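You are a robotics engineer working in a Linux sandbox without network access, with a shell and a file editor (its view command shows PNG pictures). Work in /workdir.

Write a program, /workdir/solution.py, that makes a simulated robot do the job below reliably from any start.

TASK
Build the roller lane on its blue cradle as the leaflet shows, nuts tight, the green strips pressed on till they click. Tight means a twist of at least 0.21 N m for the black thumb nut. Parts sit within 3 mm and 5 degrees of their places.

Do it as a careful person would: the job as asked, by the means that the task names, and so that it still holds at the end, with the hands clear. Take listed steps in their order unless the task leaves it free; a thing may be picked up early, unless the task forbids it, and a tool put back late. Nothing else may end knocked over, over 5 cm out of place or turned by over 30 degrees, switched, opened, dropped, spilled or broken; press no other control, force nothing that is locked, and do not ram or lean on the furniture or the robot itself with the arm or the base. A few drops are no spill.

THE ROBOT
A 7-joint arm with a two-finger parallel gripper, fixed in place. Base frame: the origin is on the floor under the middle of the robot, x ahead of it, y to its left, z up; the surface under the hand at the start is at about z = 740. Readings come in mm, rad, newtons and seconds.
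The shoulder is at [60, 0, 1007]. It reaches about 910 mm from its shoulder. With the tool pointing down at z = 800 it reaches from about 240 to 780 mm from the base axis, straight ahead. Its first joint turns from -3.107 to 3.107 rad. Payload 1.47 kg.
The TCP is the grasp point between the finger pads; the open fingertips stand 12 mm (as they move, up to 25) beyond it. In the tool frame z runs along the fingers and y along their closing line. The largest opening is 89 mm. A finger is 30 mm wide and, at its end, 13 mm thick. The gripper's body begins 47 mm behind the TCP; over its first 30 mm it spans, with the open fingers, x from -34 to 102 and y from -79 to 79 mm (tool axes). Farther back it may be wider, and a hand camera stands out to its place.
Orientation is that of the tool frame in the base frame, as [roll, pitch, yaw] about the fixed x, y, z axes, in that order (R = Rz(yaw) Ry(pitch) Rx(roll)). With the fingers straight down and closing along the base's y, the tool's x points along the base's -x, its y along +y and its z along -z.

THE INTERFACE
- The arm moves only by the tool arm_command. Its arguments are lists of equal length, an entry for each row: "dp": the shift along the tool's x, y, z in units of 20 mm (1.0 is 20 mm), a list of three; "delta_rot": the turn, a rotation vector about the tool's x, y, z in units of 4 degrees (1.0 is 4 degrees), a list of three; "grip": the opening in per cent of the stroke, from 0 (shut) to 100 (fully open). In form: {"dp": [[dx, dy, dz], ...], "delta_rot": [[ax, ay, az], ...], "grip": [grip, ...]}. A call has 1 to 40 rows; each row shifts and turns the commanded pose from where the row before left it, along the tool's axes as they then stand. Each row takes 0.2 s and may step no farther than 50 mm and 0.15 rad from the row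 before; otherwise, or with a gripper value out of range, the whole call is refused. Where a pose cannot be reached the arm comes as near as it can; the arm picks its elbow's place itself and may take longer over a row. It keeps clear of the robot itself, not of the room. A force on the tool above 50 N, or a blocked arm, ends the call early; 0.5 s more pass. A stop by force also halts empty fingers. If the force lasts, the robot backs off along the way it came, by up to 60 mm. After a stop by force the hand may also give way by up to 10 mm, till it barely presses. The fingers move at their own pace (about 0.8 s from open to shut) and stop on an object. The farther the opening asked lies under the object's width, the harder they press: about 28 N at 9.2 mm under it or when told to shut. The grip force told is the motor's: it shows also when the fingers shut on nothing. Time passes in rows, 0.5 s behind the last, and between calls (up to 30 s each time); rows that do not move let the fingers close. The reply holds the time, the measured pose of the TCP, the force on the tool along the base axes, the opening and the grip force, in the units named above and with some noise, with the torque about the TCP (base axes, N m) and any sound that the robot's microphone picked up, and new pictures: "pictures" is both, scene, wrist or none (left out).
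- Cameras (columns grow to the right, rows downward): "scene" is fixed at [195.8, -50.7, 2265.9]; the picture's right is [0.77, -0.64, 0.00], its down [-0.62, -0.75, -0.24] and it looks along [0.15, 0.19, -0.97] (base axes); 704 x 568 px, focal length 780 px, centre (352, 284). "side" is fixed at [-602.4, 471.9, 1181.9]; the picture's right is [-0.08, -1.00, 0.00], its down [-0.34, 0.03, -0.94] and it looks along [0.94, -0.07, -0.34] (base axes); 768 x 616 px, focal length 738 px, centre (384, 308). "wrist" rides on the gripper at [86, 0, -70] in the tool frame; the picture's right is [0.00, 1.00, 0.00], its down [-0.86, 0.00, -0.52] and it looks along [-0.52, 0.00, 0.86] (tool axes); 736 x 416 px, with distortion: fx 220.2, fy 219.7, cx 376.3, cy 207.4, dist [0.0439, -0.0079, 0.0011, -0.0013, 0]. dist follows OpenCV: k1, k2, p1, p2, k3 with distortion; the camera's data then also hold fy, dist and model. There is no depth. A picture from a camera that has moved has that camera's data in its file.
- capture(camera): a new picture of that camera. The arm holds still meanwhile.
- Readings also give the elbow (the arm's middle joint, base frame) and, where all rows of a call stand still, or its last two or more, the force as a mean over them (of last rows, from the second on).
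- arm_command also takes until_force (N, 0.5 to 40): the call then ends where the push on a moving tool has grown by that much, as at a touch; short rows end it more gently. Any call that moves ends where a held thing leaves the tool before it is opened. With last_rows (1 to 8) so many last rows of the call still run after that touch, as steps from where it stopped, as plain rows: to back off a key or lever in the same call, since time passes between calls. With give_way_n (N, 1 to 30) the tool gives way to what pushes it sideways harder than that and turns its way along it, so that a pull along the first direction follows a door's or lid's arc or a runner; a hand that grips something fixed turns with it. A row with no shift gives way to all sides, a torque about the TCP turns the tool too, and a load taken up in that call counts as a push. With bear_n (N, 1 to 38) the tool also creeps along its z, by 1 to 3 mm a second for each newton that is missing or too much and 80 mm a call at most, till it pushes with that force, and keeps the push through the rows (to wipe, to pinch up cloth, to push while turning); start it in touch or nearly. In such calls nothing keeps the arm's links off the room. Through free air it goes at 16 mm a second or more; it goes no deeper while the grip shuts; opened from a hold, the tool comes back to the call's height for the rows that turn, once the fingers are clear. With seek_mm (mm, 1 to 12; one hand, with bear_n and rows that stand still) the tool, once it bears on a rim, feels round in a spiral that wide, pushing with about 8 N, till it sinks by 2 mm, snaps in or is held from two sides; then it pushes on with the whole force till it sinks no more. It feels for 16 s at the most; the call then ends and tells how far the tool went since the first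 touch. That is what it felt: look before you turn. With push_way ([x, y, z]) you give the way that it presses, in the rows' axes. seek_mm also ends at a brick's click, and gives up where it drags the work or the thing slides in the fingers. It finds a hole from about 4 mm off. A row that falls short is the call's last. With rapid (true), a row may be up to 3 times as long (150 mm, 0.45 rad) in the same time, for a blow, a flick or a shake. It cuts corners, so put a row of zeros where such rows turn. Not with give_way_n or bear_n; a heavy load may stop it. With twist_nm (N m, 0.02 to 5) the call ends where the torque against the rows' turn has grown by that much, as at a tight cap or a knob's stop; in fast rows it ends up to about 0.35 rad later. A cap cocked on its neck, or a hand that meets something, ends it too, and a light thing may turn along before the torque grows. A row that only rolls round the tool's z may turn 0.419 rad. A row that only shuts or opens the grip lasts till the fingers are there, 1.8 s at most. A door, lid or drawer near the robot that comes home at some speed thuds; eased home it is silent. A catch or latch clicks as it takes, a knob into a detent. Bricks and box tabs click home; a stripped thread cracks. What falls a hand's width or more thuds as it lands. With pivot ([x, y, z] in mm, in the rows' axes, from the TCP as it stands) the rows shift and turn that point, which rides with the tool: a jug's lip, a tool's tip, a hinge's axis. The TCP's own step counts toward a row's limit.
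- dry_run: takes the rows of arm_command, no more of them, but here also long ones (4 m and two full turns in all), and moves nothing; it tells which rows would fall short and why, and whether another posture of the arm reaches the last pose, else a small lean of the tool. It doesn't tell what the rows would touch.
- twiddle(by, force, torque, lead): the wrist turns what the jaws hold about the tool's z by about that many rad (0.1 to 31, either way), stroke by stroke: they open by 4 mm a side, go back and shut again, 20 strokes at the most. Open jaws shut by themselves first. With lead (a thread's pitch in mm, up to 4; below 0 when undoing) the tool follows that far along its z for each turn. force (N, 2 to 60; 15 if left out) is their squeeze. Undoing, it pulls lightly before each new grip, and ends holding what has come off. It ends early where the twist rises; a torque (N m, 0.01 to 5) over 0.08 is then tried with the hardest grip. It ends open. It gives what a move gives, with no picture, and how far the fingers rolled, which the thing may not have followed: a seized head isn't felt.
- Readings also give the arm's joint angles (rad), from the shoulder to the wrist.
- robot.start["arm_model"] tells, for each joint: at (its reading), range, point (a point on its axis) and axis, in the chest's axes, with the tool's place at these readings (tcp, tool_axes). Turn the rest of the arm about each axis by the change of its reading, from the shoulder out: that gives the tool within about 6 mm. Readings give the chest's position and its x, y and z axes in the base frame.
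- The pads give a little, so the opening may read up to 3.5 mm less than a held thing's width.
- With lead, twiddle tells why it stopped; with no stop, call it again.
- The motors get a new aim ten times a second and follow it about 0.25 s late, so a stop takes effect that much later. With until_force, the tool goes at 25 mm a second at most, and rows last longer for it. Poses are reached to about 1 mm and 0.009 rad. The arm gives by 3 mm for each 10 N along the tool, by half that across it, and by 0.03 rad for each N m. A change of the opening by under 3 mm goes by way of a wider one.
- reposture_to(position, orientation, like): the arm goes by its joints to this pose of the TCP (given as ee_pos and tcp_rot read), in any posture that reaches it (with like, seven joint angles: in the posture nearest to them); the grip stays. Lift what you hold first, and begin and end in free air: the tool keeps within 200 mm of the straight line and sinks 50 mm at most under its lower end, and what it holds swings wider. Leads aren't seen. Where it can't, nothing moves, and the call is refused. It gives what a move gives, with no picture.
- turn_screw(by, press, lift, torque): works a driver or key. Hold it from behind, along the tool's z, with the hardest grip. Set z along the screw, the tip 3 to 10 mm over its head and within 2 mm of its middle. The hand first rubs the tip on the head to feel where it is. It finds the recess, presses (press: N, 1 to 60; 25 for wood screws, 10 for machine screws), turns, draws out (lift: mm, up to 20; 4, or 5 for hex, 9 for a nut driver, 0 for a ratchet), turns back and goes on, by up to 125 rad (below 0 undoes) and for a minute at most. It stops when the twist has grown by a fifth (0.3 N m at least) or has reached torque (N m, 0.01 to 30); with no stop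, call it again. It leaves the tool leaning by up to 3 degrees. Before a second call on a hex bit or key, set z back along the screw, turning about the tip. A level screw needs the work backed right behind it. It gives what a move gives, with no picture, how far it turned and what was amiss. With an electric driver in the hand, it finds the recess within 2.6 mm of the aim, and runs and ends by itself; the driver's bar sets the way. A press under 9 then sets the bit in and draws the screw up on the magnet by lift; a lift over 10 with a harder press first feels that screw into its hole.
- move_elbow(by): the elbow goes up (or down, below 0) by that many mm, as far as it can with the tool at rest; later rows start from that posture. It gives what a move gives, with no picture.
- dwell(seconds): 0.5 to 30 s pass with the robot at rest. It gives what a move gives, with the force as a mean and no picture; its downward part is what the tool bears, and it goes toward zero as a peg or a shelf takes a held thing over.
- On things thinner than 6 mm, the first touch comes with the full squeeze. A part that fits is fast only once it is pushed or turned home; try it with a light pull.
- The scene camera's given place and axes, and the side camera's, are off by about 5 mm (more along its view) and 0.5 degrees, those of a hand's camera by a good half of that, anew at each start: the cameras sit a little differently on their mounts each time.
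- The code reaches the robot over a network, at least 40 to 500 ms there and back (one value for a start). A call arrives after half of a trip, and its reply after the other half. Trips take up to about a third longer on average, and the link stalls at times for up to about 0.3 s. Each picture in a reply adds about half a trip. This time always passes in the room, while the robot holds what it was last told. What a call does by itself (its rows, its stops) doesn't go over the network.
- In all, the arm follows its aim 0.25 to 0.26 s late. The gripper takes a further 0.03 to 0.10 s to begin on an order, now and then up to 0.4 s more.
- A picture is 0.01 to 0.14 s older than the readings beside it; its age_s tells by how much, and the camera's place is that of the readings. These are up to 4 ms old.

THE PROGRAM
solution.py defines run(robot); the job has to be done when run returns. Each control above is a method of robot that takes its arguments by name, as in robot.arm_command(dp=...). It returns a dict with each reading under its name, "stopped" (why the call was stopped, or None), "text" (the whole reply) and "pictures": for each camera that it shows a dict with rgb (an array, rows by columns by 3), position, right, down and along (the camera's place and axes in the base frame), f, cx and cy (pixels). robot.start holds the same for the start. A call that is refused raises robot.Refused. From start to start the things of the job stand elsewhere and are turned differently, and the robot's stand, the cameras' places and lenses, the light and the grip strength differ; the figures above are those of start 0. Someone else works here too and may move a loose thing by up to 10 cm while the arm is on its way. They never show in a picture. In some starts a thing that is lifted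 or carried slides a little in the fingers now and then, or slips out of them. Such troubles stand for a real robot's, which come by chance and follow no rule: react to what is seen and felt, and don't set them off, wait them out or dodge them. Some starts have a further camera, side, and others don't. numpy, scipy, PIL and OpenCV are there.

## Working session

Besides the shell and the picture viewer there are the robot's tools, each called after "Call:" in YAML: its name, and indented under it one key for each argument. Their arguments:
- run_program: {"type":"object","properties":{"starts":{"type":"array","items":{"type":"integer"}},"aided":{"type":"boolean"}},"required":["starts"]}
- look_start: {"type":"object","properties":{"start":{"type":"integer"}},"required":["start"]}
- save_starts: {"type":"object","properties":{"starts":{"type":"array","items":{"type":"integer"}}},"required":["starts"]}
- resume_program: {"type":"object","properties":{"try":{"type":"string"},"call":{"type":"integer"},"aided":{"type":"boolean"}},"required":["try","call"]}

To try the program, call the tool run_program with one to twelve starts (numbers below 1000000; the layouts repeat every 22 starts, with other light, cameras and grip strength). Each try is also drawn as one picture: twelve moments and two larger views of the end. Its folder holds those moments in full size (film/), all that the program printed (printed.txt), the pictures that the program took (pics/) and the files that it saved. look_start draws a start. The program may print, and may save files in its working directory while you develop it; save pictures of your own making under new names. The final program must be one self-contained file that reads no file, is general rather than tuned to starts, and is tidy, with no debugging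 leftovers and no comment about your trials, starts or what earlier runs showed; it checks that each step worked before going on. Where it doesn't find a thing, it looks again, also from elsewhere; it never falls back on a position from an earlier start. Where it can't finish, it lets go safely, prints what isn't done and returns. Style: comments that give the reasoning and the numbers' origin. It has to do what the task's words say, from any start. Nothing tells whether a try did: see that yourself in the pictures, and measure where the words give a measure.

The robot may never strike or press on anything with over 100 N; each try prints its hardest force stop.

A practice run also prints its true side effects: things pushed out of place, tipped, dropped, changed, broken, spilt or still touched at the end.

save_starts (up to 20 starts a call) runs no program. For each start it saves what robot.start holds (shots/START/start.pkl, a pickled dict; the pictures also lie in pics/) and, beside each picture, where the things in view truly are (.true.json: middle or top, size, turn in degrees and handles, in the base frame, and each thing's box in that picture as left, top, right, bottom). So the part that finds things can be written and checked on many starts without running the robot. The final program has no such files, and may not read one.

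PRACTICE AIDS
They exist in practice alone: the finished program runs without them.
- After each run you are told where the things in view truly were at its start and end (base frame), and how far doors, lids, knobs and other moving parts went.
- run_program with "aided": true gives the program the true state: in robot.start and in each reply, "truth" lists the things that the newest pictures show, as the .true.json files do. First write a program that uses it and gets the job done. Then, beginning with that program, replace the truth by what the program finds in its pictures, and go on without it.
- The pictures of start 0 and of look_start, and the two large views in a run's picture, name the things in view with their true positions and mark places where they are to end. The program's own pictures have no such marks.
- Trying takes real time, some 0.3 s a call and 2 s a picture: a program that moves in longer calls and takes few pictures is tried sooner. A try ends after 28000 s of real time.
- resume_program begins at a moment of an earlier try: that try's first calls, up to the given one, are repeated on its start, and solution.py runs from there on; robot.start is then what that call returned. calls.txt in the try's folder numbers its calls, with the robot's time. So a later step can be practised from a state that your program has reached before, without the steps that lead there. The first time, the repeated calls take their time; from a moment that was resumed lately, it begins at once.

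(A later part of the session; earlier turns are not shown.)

View /workdir/tmp/a.png

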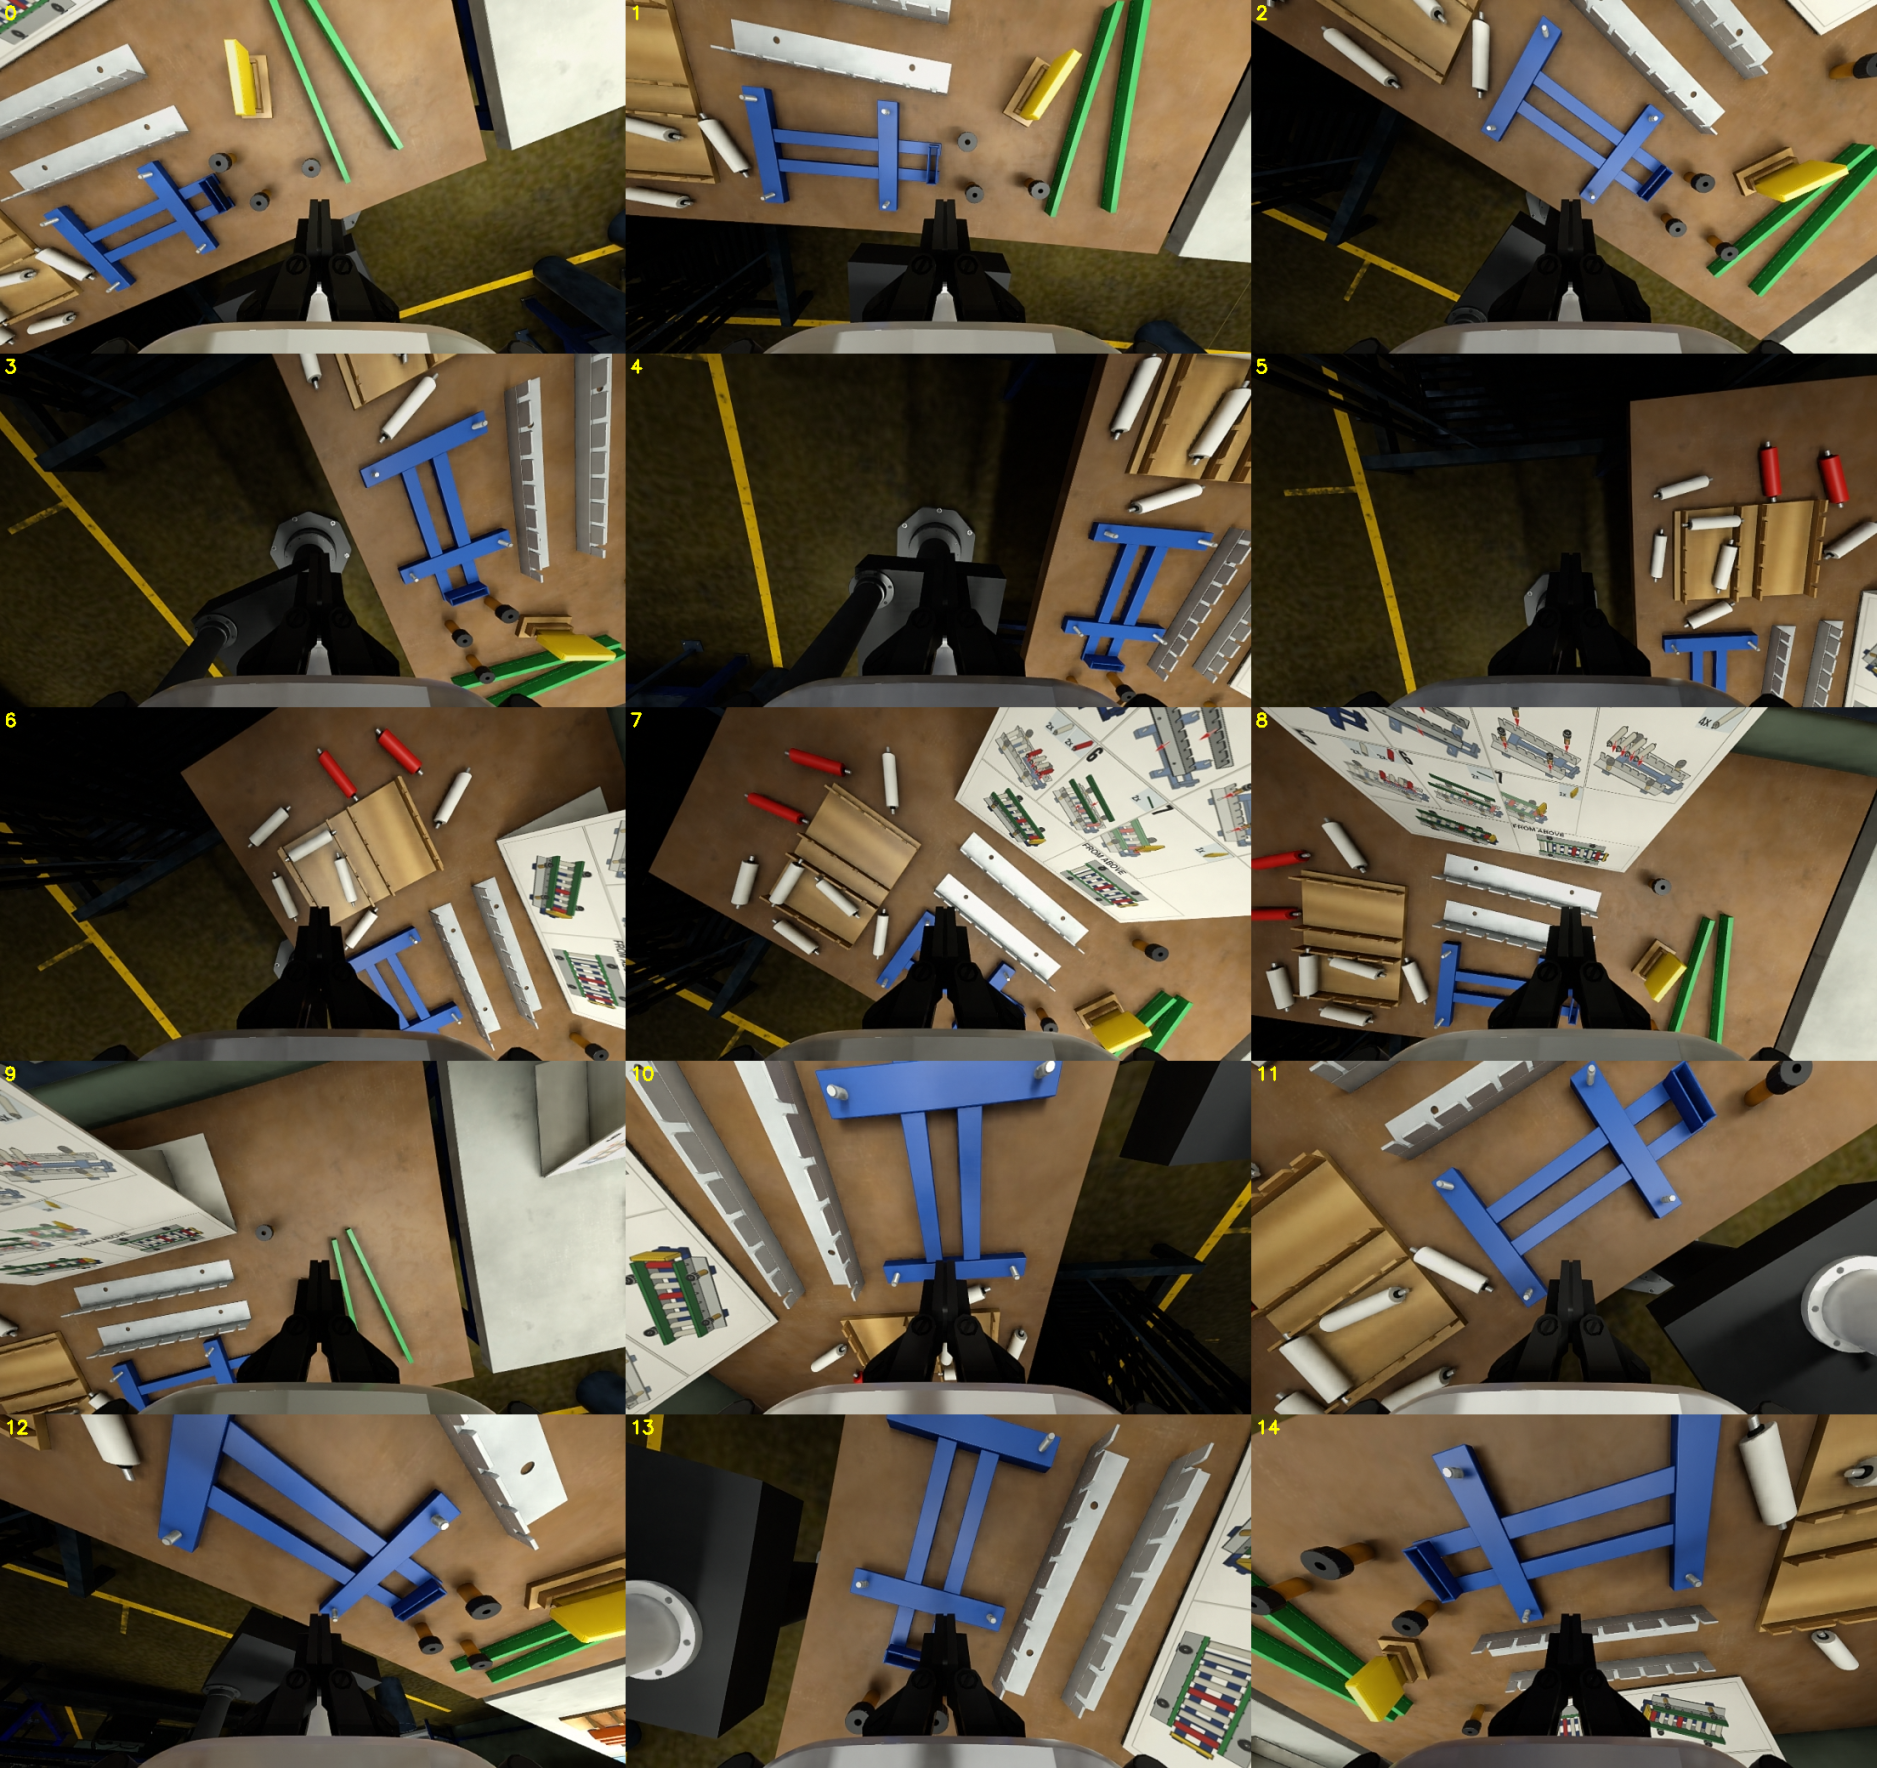

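```bash
cd /workdir; cat dev/m2.py | head -40; echo ----; cat dev/m3.py | head -40; echo; grep -n -i -A3 "twid" runs/007_start0/printed.txt | cut -c1-420 | head -30; grep -i twid runs/007_start0/calls.txt | head; tail -5 runs/007_start0/calls.txt | cut -c1-200
```

```text
import sys; sys.path.insert(0,'.'); sys.path.insert(0,'dev')
exec(open('dev/meas.py').read())
import ortho as O_
RAW=pickle.load(open('runs/006_start0/views.pkl','rb'))
V=[View(v) for v in RAW]
m=np.r_[1.22,-1.75,-0.82,np.radians([0.081,-.039,-.179])]
def rail(p):
    B=[(-p['L'],p['L'],p['y0'],p['y1'],0,p['ft']),(-p['L'],p['L'],p['y0'],p['yw'],0,p['sb'])]
    e=[-p['L']]+[x+s*p['sw'] for x in range(-140,141,40) for s in(-1,1)]+[p['L']]
    B+=[(e[i],e[i+1],p['y0'],p['yw'],p['sb'],p['h']) for i in range(0,18,2)]
    return Shape('grey',B,holes=[((s*p['hx'],0,p['ft']),p['hr']) for s in(-1,1)])
def roller(p):
    return Shape('w',cylinders=[(0,(0,0,0),p['r'],-p['L'],p['L']),(0,(0,0,0),p['hr'],-p['hl'],p['hl']),(0,(0,0,0),p['ar'],-p['al'],p['al'])],painted=1,step=3)
def nut(p):
    return Shape('k',cylinders=[(2,(0,0,0),p['r'],p['h0'],p['h']),(2,(0,0,0),p['sr'],0,p['h0'])],holes=[((0,0,p['h']),p['hr'])],painted=1,step=3)
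def strip(p): return Shape('g',[(-p['L'],p['L'],-p['w'],p['w'],0,p['h'])])
def stop(p): return Shape('y',[(-p['t'],p['t'],-p['w'],p['w'],p['h0'],p['h']),(-p['tt'],p['tt'],-p['tw'],p['tw'],0,p['h0'])])
if __name__=='__main__':
    p=dict(x=467+6*.707,y=368+6*.707,z=740,yaw=-45,L=160,y0=-29,y1=17,yw=-26,ft=3,sb=18,sw=4,h=34,hx=100,hr=4.7)
    vs=[V[i] for i in (13,14,19,20,21,22,23,24,25,26,27)]
    p,_,_=fit(vs,rail,p,['x','y','yaw'],m,Ls=(4,3,2))
    p,_,_=fit(vs,rail,p,['x','y','yaw','L','y0','y1','yw','ft','sb','sw','h','hx','hr'],m,Ls=(3,2,1.5,1.5),pr=2)
    T=TT(p)
    ims=[O_.ortho(RAW[22],apply(T,[0,-26,0]),T[:3,0],UP,(-70,70),(-5,40),10,m,5),O_.ortho(RAW[24],apply(T,[0,-26,0]),T[:3,0],UP,(-70,70),(-5,40),10,m,5),overlay(V[24],rail(p),T,m,2.5)]
    montage(ims,1,'tmp/a.png')
    p=dict(x=70,y=427,z=751,yaw=136,r=11,L=44,hr=5,hl=48,ar=3,al=56)
    vs=[V[i] for i in (40,44,45,46,47)]
    p,_,_=fit(vs,roller,p,['x','y','yaw'],m,Ls=(4,3,2))
    p,_,_=fit(vs,roller,p,['x','y','z','yaw','r','L','hr','hl','ar','al'],m,Ls=(3,2,1.5,1.5),pr=2)
    T=TT(p); ims=[O_.ortho(RAW[47],T[:3,3],T[:3,0],T[:3,1],(-62,62),(-16,16),12,m,5)]
    p=dict(x=298,y=518,z=762,yaw=45,r=11,L=44,hr=5,hl=48,ar=3,al=56)
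    vs=[V[i] for i in (26,42,43,44,45)]
    p,_,_=fit(vs,roller,p,['x','y','yaw'],m,Ls=(4,3,2))
    p,_,_=fit(vs,roller,p,['x','y','z','yaw','r','L','hr','hl','ar','al'],m,Ls=(3,2,1.5,1.5),pr=2)
    T=TT(p); ims+=[O_.ortho(RAW[26],T[:3,3],T[:3,0],T[:3,1],(-62,62),(-16,16),12,m,5)]
    montage(ims,1,'tmp/b.png')
    p=dict(x=497,y=32,z=740,yaw=0,r=15,h0=32,h=44,sr=8,hr=4)
    vs=[V[i] for i in (16,17,30,32,33,37,38,39)]
    p,_,_=fit(vs,nut,p,['x','y'],m,Ls=(4,3,2))
    p,_,_=fit(vs,nut,p,['x','y','r','h0','h','sr','hr'],m,Ls=(3,2,1.5,1.5),pr=2)
----
exec(open('dev/meas.py').read())
C=frame((360.4,262.1,740))@spin(2,-44.96)
s=pickle.load(open('shots/0/start.pkl','rb'))
def ray(p,uv): return np.array(p['position']),unit(np.array(p['right'])*(uv[0]-p['cx'])+np.array(p['down'])*(uv[1]-p['cy'])+np.array(p['along'])*p['f'])
def tri(rs):
    A=sum(np.eye(3)-np.outer(d,d) for o,d in rs); b=sum((np.eye(3)-np.outer(d,d))@o for o,d in rs); return np.linalg.solve(A,b)
for a,b in zip([(152,166),(342,139),(401,290),(229,351)],[(217,21),(447,30),(432,163),(231,155)]):
    print(apply(inv(C),tri([ray(s['pictures']['side'],a),ray(s['pictures']['scene'],b)])).round())
V=[View(v) for v in pickle.load(open('runs/006_start0/views.pkl','rb'))]
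m=np.r_[1.22,-1.75,-0.82,np.radians([0.081,-0.039,-0.179])]
def tray(p): return Shape('tan',boxes=[(-p['a'],p['a'],-p['b'],p['b'],0,p['h'])]+[(-p['a'],p['a'],y-p['t'],y+p['t'],p['h'],p['H']) for y in (-p['y1'],-p['y2'],p['y2'],p['y1'])])
t=apply(C,[-294.2,65,0])
print(apply(inv(C),[[298,518,762],[233,583,762],[200,616,762]]))
p=dict(x=t[0],y=t[1],z=740,yaw=-45,a=96,b=134,h=7,H=26.5,t=2.5,y1=122,y2=22)
ims=[overlay(V[i],tray(p),TT(p),m,s=2,crop=False) for i in (40,41,43,44)]
for k in range(2): p,_,_=fit(V[40:48],tray,p,['x','y','yaw','a','b','h','H','t','y1','y2'],m,Ls=(3,3,3,2,1.5) if k==0 else (3,2,1.5))
print(apply(inv(C),[p['x'],p['y'],740]))
montage([overlay(V[i],tray(p),TT(p),m,s=2,crop=False) for i in (40,44)],1,'tmp/a.png',1.0)
def holder(p): return Shape('tan',boxes=[(-p['a'],p['a'],-p['b'],p['b'],0,p['h']),(-p['c'],p['c'],-p['d'],p['d'],p['h'],p['H'])])
q=dict(x=584,y=134,z=740,yaw=-46,a=26,b=45,h=6,c=11,d=36,H=22)
for k in range(2): q,_,_=fit(V[28:33],holder,q,['x','y','a','b','h','c','d','H'],m,Ls=(6,5,4,3,2,1.5))
montage([overlay(V[44],tray(p),TT(p),m,s=1,crop=False)]+[overlay(V[i],holder(q),TT(q),m,s=2.5) for i in range(28,33)],3,'tmp/a.png',0.8)

49:91.5 twiddle p=[375.4, 134.8, 816.0] e=[-0.2  0.7 -0.5] [-0.09  0.   -0.28] F=[0.6, -0.3, -1.3] M=[-0.01, 0.01, 0.0] w=0.3 g=23.0 q7=0.049 ['mean force: [0.07, 0.15, -0.02]', 'fingers rolled: 0.0', 'strokes: 0', 'stopped: the jaws are shut, and hold nothing']
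50-dict_keys(['stopped', 'text', 't', 'ee_pos', 'tcp_rot', 'contact_force', 'mean force', 'torque', 'width', 'gripper_force', 'joint angles', 'elbow', 'chest position', 'chest axes', 'fingers rolled', 'strokes', 'truth', 'pictures'])
51-nut height above seat -1.5
52-93.3 move p=[375.2, 135.0, 866.0] e=[-0.1 -0.3 -0. ] [0. 0. 0.] F=[-0.1, 0.0, 0.6] M=[-0.02, 0.0, -0.03] w=0.3 g=22.7 q7=0.047 []
--
68:193.5 twiddle p=[234.6, 276.1, 829.5] e=[0.5 1.  4.6] [8.000e-02 4.000e-02 5.352e+01] F=[-0.8, -0.1, -0.1] M=[0.03, 0.03, 0.0] w=44.8 g=0.1 q7=1.414 ['mean force: [-0.11, 0.02, -0.11]', 'fingers rolled: 17.558', 'strokes: 8']
69-dict_keys(['stopped', 'text', 't', 'ee_pos', 'tcp_rot', 'contact_force', 'mean force', 'torque', 'width', 'gripper_force', 'joint angles', 'elbow', 'chest position', 'chest axes', 'fingers rolled', 'strokes', 'truth', 'pictures'])
70-nut height above seat 12.0
71:260.6 twiddle p=[234.2, 276.6, 826.0] e=[-0.6 -0.2  3.5] [-5.000e-01 -9.000e-02  9.018e+01] F=[0.2, 0.2, 0.5] M=[0.0, -0.02, 0.0] w=44.8 g=0.0 q7=2.847 ['mean force: [0.08, -0.18, -0.03]', 'fingers rolled: 17.279', 'strokes: 7']
72-dict_keys(['stopped', 'text', 't', 'ee_pos', 'tcp_rot', 'contact_force', 'mean force', 'torque', 'width', 'gripper_force', 'joint angles', 'elbow', 'chest position', 'chest axes', 'fingers rolled', 'strokes', 'truth', 'pictures'])
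73-nut height above seat 8.5
74:305.1 twiddle p=[233.9, 276.3, 824.2] e=[0.4 0.1 1.8] [   0.65   -0.16 -125.54] F=[0.4, 0.8, 0.3] M=[0.01, 0.03, -0.01] w=44.8 g=0.1 q7=0.806 ['mean force: [0.06, 0.06, 0.06]', 'fingers rolled: 5.55', 'strokes: 5', 'stopped: the twist at the wrist rose to the torque asked for']
75-dict_keys(['stopped', 'text', 't', 'ee_pos', 'tcp_rot', 'contact_force', 'mean force', 'torque', 'width', 'gripper_force', 'joint angles', 'elbow', 'chest position', 'chest axes', 'fingers rolled', 'strokes', 'truth', 'pictures'])
76-nut height above seat 6.7000000000000455
77-306.9 move p=[232.7, 276.5, 874.2] e=[-1.2 -0.2  0. ] [0. 0. 0.] F=[-0.1, 0.5, 0.2] M=[0.02, 0.02, 0.0] w=44.8 g=0.1 q7=0.775 []
62 91.5 s twiddle
83 193.5 s twiddle
84 260.6 s twiddle
85 305.1 s twiddle
83 193.5 s twiddle
84 260.6 s twiddle
85 305.1 s twiddle
86 305.2 s capture
87 306.9 s arm_command
```

```bash
cd /workdir; cut -c1-260 runs/008_start0/printed.txt | sed -n 1,75p
```

```text
270.7 jaws p=[233.4, 275.9, 872.8] e=[-0.4 -0.1  0.1] [0. 0. 0.] F=[0.0, -0.5, 0.1] M=[0.01, 0.0, -0.01] w=46.0 g=0.1 q7=-0.145 ['mean force: [-0.1, -0.3, 0.27]']
271.5 move p=[233.6, 276.5, 879.6] e=[ 0.2 -0.2  0.4] [0. 0. 0.] F=[-0.2, 0.2, 0.3] M=[0.01, 0.02, 0.02] w=46.0 g=0.2 q7=-0.147 []
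273.6 swing p=[429.8, 74.4, 879.9] e=[ 0.  -1.4  0.1] [ 0.02  0.29 -0.03] F=[-0.5, 0.4, 0.2] M=[0.03, 0.03, 0.0] w=46.0 g=0.0 q7=0.017 []
   truth nut black thumb nut [430.0, 73.0, 762.0] 21.0 0 [740.0, 784.0]
275.9 move p=[428.8, 72.7, 803.5] e=[-1.2  0.1  1. ] [-0.02  0.   -0.03] F=[-0.5, 0.6, 0.3] M=[0.0, 0.02, 0.02] w=46.0 g=0.0 q7=0.021 []
277.6 move p=[430.0, 73.5, 798.2] e=[ 0.1 -0.5  0.3] [-0.02  0.   -0.03] F=[-0.2, -0.2, 0.3] M=[-0.02, 0.0, 0.02] w=46.0 g=0.1 q7=0.024 []
278.9 jaws p=[430.2, 73.4, 798.4] e=[ 0.3 -0.4  0.1] [-0.02  0.   -0.03] F=[0.4, -0.6, 0.6] M=[0.01, 0.01, 0.01] w=29.7 g=28.1 q7=0.024 ['mean force: [0.27, -0.16, 0.02]']
280.3 move p=[429.9, 73.8, 819.5] e=[ 0.  -0.8 -1. ] [-0.02  0.   -0.03] F=[-0.1, 1.2, -0.7] M=[-0.01, 0.01, 0.01] w=29.7 g=28.4 q7=0.021 []
281.7 move p=[430.8, 73.0, 880.4] e=[ 0.8  0.1 -0.4] [-0.02  0.   -0.03] F=[0.5, 0.1, 0.3] M=[-0.01, 0.03, -0.03] w=29.7 g=27.9 q7=0.012 []
282.7 swing p=[375.3, 135.6, 880.4] e=[-0.  -0.1 -0.4] [-0.21  0.11 -0.11] F=[-0.3, -0.4, -0.7] M=[0.0, -0.04, 0.02] w=29.7 g=27.8 q7=0.056 []
283.8 move p=[374.8, 135.8, 841.6] e=[-0.4 -0.4  0.9] [-0.09  0.11  0.  ] F=[-0.1, 0.8, -1.2] M=[-0.01, -0.02, 0.04] w=29.7 g=28.0 q7=0.059 []
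285.6 move p=[374.9, 135.6, 837.2] e=[-0.4 -0.2 -0.7] [-0.21  0.11  0.  ] F=[-0.2, 0.6, -0.6] M=[-0.02, -0.01, -0.02] w=29.2 g=28.3 q7=0.058 []
   truth nut over black thumb nut [375.0, 135.0, 800.0] 31.0 0 [778.0, 823.0]
289.0 move p=[375.4, 135.1, 824.9] e=[-0.1  0.4  0. ] [-0.09 -0.    0.  ] F=[-0.3, -1.9, 0.0] M=[0.04, 0.0, -0.02] w=29.2 g=27.7 q7=0.058 ["stopped in row 13: the force on the tool changed by as much as was asked; the commanded pose now lies on the row's line,
290.6 dwell p=[375.4, 135.1, 824.9] e=[-0.1  0.4  0. ] [-0.09 -0.    0.  ] F=[-1.1, -2.8, -0.5] M=[0.0, 0.04, -0.01] w=29.2 g=28.0 q7=0.058 ['mean force: [-0.21, -2.39, -1.01]']
   truth nut down black thumb nut [375.0, 135.0, 788.0] 31.0 0 [766.0, 810.0]
291.7 jaws p=[375.6, 135.4, 825.2] e=[ 0.2  0.2 -0.3] [-0.09 -0.    0.  ] F=[0.0, 0.8, 0.7] M=[-0.01, 0.01, 0.01] w=37.7 g=0.0 q7=0.058 ['mean force: [-0.05, -0.57, 0.08]']
   truth nut let go black thumb nut [375.0, 135.0, 788.0] 31.0 0 [766.0, 810.0]
293.8 roll p=[375.8, 135.2, 825.4] e=[-0.5 -0.3 -0.5] [-0.21  0.   -0.23] F=[-0.5, -0.5, 0.0] M=[0.05, -0.01, -0.03] w=37.7 g=0.1 q7=-2.562 []
295.0 jaws p=[375.9, 134.7, 825.8] e=[-0.7 -0.8 -0.9] [-0.09  0.   -0.11] F=[0.3, -0.6, 1.4] M=[-0.09, 0.03, -0.01] w=29.6 g=27.2 q7=-2.559 ['mean force: [-0.25, -0.9, 0.2]']
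298.2 roll p=[375.6, 135.5, 824.7] e=[-0.1 -0.2 -0.8] [-0.02 -0.    0.18] F=[-0.4, -0.6, 3.0] M=[-0.07, 0.05, 0.0] w=29.6 g=28.2 q7=2.532 []
   truth turned black thumb nut [375.0, 135.0, 787.0] 92.0 0 [765.0, 809.0]
299.4 jaws p=[375.6, 135.5, 824.7] e=[-0.1 -0.2 -0.8] [-0.02 -0.    0.18] F=[-0.1, 0.4, 0.3] M=[-0.01, -0.01, 0.01] w=37.9 g=0.1 q7=2.532 ['mean force: [0.09, -0.15, 0.54]']
   truth open black thumb nut [375.0, 135.0, 787.0] 92.0 0 [765.0, 809.0]
302.7 roll p=[375.6, 135.1, 823.5] e=[-0.3 -0.4  0.4] [-0.21 -0.11 -0.4 ] F=[0.4, -0.1, -0.2] M=[0.02, -0.01, 0.0] w=37.9 g=0.0 q7=-2.58 []
303.7 jaws p=[375.6, 134.8, 823.7] e=[-0.4 -0.7  0.2] [-0.09 -0.11  0.18] F=[-0.9, -1.9, 0.1] M=[-0.03, -0.03, -0.01] w=29.8 g=28.3 q7=-2.567 ['mean force: [-0.03, -0.83, 0.22]']
306.9 roll p=[375.6, 135.3, 822.5] e=[ 0.  -0.4  0.3] [-0.09 -0.    0.18] F=[-0.6, -0.6, 0.2] M=[0.0, 0.01, -0.01] w=29.8 g=28.4 q7=2.541 []
   truth turned black thumb nut [375.0, 135.0, 786.0] 155.0 0 [764.0, 808.0]
308.0 jaws p=[375.6, 135.4, 822.6] e=[-0.  -0.3  0.2] [-0.09 -0.    0.06] F=[-0.7, 0.7, -1.1] M=[0.04, 0.0, -0.04] w=37.6 g=0.2 q7=2.539 ['mean force: [0.09, 0.32, -0.44]']
   truth open black thumb nut [375.0, 135.0, 786.0] 155.0 0 [764.0, 808.0]
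311.4 roll p=[375.9, 136.5, 822.1] e=[-0.4  1.   0.7] [-0.21 -0.11 -0.11] F=[-0.6, 0.0, -0.5] M=[0.01, 0.02, 0.01] w=37.6 g=0.0 q7=-2.566 []
312.6 jaws p=[375.8, 134.8, 822.5] e=[-0.6 -0.7  0.3] [-0.09 -0.11  0.12] F=[-0.8, -3.5, 0.9] M=[-0.06, -0.04, -0.05] w=30.1 g=28.2 q7=-2.562 ['mean force: [-0.21, -1.86, 0.76]']
315.8 roll p=[375.8, 135.4, 821.3] e=[-0.2 -0.5  0.5] [-0.09  0.11 -0.05] F=[1.0, -3.0, 0.1] M=[0.02, 0.01, 0.01] w=29.2 g=27.7 q7=2.531 []
   truth turned black thumb nut [375.0, 135.0, 785.0] -143.0 0 [763.0, 807.0]
316.9 jaws p=[375.4, 136.5, 821.5] e=[-0.8  0.5  0.3] [-0.09  0.11  0.06] F=[0.0, 0.3, -0.2] M=[0.0, -0.02, 0.0] w=37.5 g=0.1 q7=2.536 ['mean force: [0.5, -0.87, -0.27]']
   truth open black thumb nut [375.0, 135.0, 785.0] -143.0 0 [763.0, 807.0]
320.2 roll p=[375.0, 135.8, 821.0] e=[0.4 0.2 0.8] [-0.21  0.   -0.34] F=[-0.4, -0.3, -1.0] M=[0.01, 0.01, 0.0] w=37.5 g=0.1 q7=-2.566 []
321.4 jaws p=[374.8, 135.2, 821.2] e=[ 0.5 -0.4  0.6] [-0.09  0.11 -0.11] F=[-1.1, -2.9, 0.7] M=[-0.08, 0.02, 0.02] w=29.9 g=27.2 q7=-2.562 ['mean force: [-0.59, -1.47, 0.66]']
324.6 roll p=[375.1, 134.6, 820.1] e=[ 0.9 -0.4  0.7] [-0.09  0.29  0.29] F=[-1.2, -2.3, 1.6] M=[-0.02, 0.0, 0.01] w=29.9 g=28.0 q7=2.543 []
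   truth turned black thumb nut [375.0, 135.0, 784.0] -81.0 0 [762.0, 806.0]
325.8 jaws p=[376.0, 135.4, 819.4] e=[-0.3 -0.6  1.4] [-0.09 -0.11 -0.05] F=[-0.2, 0.1, 0.5] M=[-0.01, 0.03, 0.0] w=37.9 g=0.0 q7=2.534 ['mean force: [-0.61, -0.58, 0.27]']
   truth open black thumb nut [375.0, 135.0, 784.0] -81.0 0 [762.0, 806.0]
329.1 roll p=[375.5, 135.9, 819.8] e=[-0.1  0.4  1. ] [-0.21 -0.11 -0.11] F=[-0.4, -0.3, -0.3] M=[-0.01, -0.01, 0.01] w=37.9 g=0.1 q7=-2.576 []
330.3 jaws p=[375.2, 135.2, 819.8] e=[ 0.1 -0.4  1. ] [-0.03 -0.    0.12] F=[-0.6, -3.1, 1.7] M=[-0.06, 0.02, -0.05] w=29.8 g=27.9 q7=-2.571 ['mean force: [-0.29, -1.9, 0.9]']
333.5 roll p=[375.4, 134.8, 818.9] e=[ 0.6 -0.5  0.8] [-0.03 -0.    0.58] F=[1.5, -4.1, 0.8] M=[-0.03, 0.0, 0.04] w=29.8 g=27.9 q7=2.555 []
   truth turned black thumb nut [375.0, 135.0, 783.0] -20.0 0 [761.0, 805.0]
335.1 jaws p=[375.2, 136.3, 818.8] e=[-0.5  0.6  0.9] [-0.02 -0.    0.06] F=[0.7, 0.6, -0.1] M=[-0.05, 0.02, 0.06] w=37.5 g=0.0 q7=2.55 ['mean force: [0.48, -1.77, 0.12]']
   truth open black thumb nut [375.0, 135.0, 783.0] -20.0 0 [761.0, 805.0]
338.4 roll p=[375.5, 135.1, 818.9] e=[-0.2 -0.4  0.8] [-0.21  0.   -0.11] F=[0.5, 0.5, 1.2] M=[0.0, 0.0, -0.01] w=37.5 g=0.1 q7=-2.574 []
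339.8 move p=[374.8, 135.1, 858.8] e=[ 0.5 -0.5  0.9] [-0.21 -0.12  0.23] F=[-0.2, 0.3, -0.2] M=[0.01, -0.02, -0.03] w=37.5 g=0.0 q7=-2.552 []
340.6 jaws p=[374.9, 135.1, 858.8] e=[ 0.4 -0.5  0.9] [-0.21 -0.12  0.23] F=[-0.1, 0.1, 0.0] M=[-0.01, 0.01, 0.02] w=33.5 g=0.1 q7=-2.552 ['mean force: [0.0, 0.04, -0.25]']
341.6 move p=[374.3, 135.1, 877.7] e=[ 1.  -0.6  2.3] [-0.21 -0.12  0.23] F=[-0.2, 0.0, 0.8] M=[0.0, -0.02, -0.01] w=33.5 g=0.1 q7=-2.546 []
345.6 swing p=[298.7, 518.6, 880.1] e=[ 0.9  0.1 -0.1] [ 0.09 -0.29  0.02] F=[0.5, -0.3, 0.2] M=[-0.01, -0.01, -0.01] w=33.5 g=0.1 q7=0.356 []
347.2 move p=[298.4, 518.2, 785.6] e=[ 0.4  0.1 -0.1] [ 0.09 -0.   -0.09] F=[0.4, 0.6, 0.2] M=[-0.03, -0.02, -0.03] w=33.5 g=0.1 q7=0.363 []
349.0 move p=[298.5, 518.3, 780.6] e=[ 0.6  0.1 -1.1] [ 0.09 -0.   -0.09] F=[0.0, 0.5, -0.2] M=[0.01, 0.03, 0.04] w=33.5 g=0.1 q7=0.363 []
   truth roller before white roller [298.0, 518.0, 762.0] 45.0 0 [751.0, 773.0]
350.4 jaws p=[298.5, 518.3, 780.6] e=[ 0.6  0.1 -1.1] [ 0.09 -0.   -0.09] F=[-0.4, 1.0, -0.3] M=[-0.01, 0.01, -0.03] w=21.5 g=28.1 q7=0.363 ['mean force: [-0.17, 0.15, 0.26]']
351.9 move p=[298.3, 517.9, 804.5] e=[0.1 0.3 0. ] [ 0.09 -0.   -0.09] F=[0.6, -0.3, -1.8] M=[0.01, 0.02, 0.0] w=21.5 g=27.7 q7=0.363 []
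353.5 dwell p=[298.3, 517.9, 804.2] e=[0.1 0.3 0.3] [ 0.09 -0.   -0.09] F=[-0.8, -1.3, 0.1] M=[-0.02, 0.01, -0.03] w=21.5 g=27.8 q7=0.363 ['mean force: [-0.01, -0.01, -0.29]']
   truth roller held white roller [298.0, 518.0, 786.0] 45.0 0 [775.0, 797.0]
355.1 move p=[298.7, 517.1, 879.7] e=[-0.1  1.1  0.3] [ 0.09 -0.   -0.09] F=[1.2, 0.1, -0.7] M=[0.01, 0.02, -0.04] w=21.5 g=28.2 q7=0.361 []
356.7 swing p=[261.5, 360.3, 879.9] e=[-0.4  0.6  0.1] [ 0.09 -0.   -0.05] F=[1.0, 0.2, -0.2] M=[0.02, 0.0, 0.02] w=21.5 g=27.5 q7=0.269 []
357.9 move p=[261.2, 362.4, 821.9] e=[ 0.9 -1.1 -1.4] [ 0.09 -0.   -0.05] F=[-0.3, -0.5, -0.6] M=[0.03, -0.04, 0.0] w=21.5 g=28.3 q7=0.278 []
359.7 move p=[262.1, 360.9, 814.4] e=[0.5 0.6 0.1] [ 0.09 -0.   -0.05] F=[0.0, 0.5, -0.4] M=[-0.02, -0.02, -0.01] w=21.5 g=27.7 q7=0.274 []
   truth roller over white roller [262.0, 361.0, 796.0] 45.0 0 [785.0, 807.0]
   truth roller over white roller [249.0, 371.0, 751.0] -92.0 52 [735.0, 766.0]
361.4 dwell p=[262.1, 360.9, 814.5] e=[0.5 0.6 0. ] [ 0.09 -0.   -0.05] F=[0.9, -1.3, -0.6] M=[0.0, -0.02, -0.01] w=21.5 g=27.7 q7=0.274 ['mean force: [-0.1, -0.24, -0.21]']
366.3 move p=[261.6, 361.1, 795.6] e=[0.2 0.1 0. ] [ 0.09  0.11 -0.05] F=[-0.4, 0.5, 1.2] M=[0.01, -0.02, -0.04] w=21.5 g=28.0 q7=0.279 ["stopped in row 22: the force on the tool changed by as much as was asked; the commanded pose now lies on the row's line, a
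367.9 dwell p=[261.2, 360.4, 795.5] e=[-0.5  0.3  0.1] [ 0.09  0.11 -0.05] F=[0.9, 1.1, -0.3] M=[0.02, -0.02, 0.01] w=21.5 g=28.2 q7=0.279 ['mean force: [0.33, 0.36, 0.06]']
   truth roller down white roller [261.0, 360.0, 777.0] 45.0 0 [766.0, 788.0]
   truth roller down white roller [249.0, 371.0, 751.0] -92.0 52 [735.0, 766.0]
above seat 1.0
369.3 jaws p=[261.1, 360.4, 795.4] e=[-0.6  0.3  0.2] [ 0.09  0.11 -0.05] F=[0.0, 0.1, 0.3] M=[0.01, 0.01, 0.03] w=28.3 g=0.0 q7=0.279 ['mean force: [0.05, -0.05, 0.06]']
370.9 move p=[260.7, 362.4, 846.0] e=[ 0.5 -1.4 -0.4] [ 0.21  0.11 -0.05] F=[0.2, -0.3, -0.2] M=[-0.03, 0.0, 0.04] w=28.3 g=0.0 q7=0.276 []
   truth roller left white roller [261.0, 360.0, 777.0] 45.0 0 [766.0, 788.0]
```

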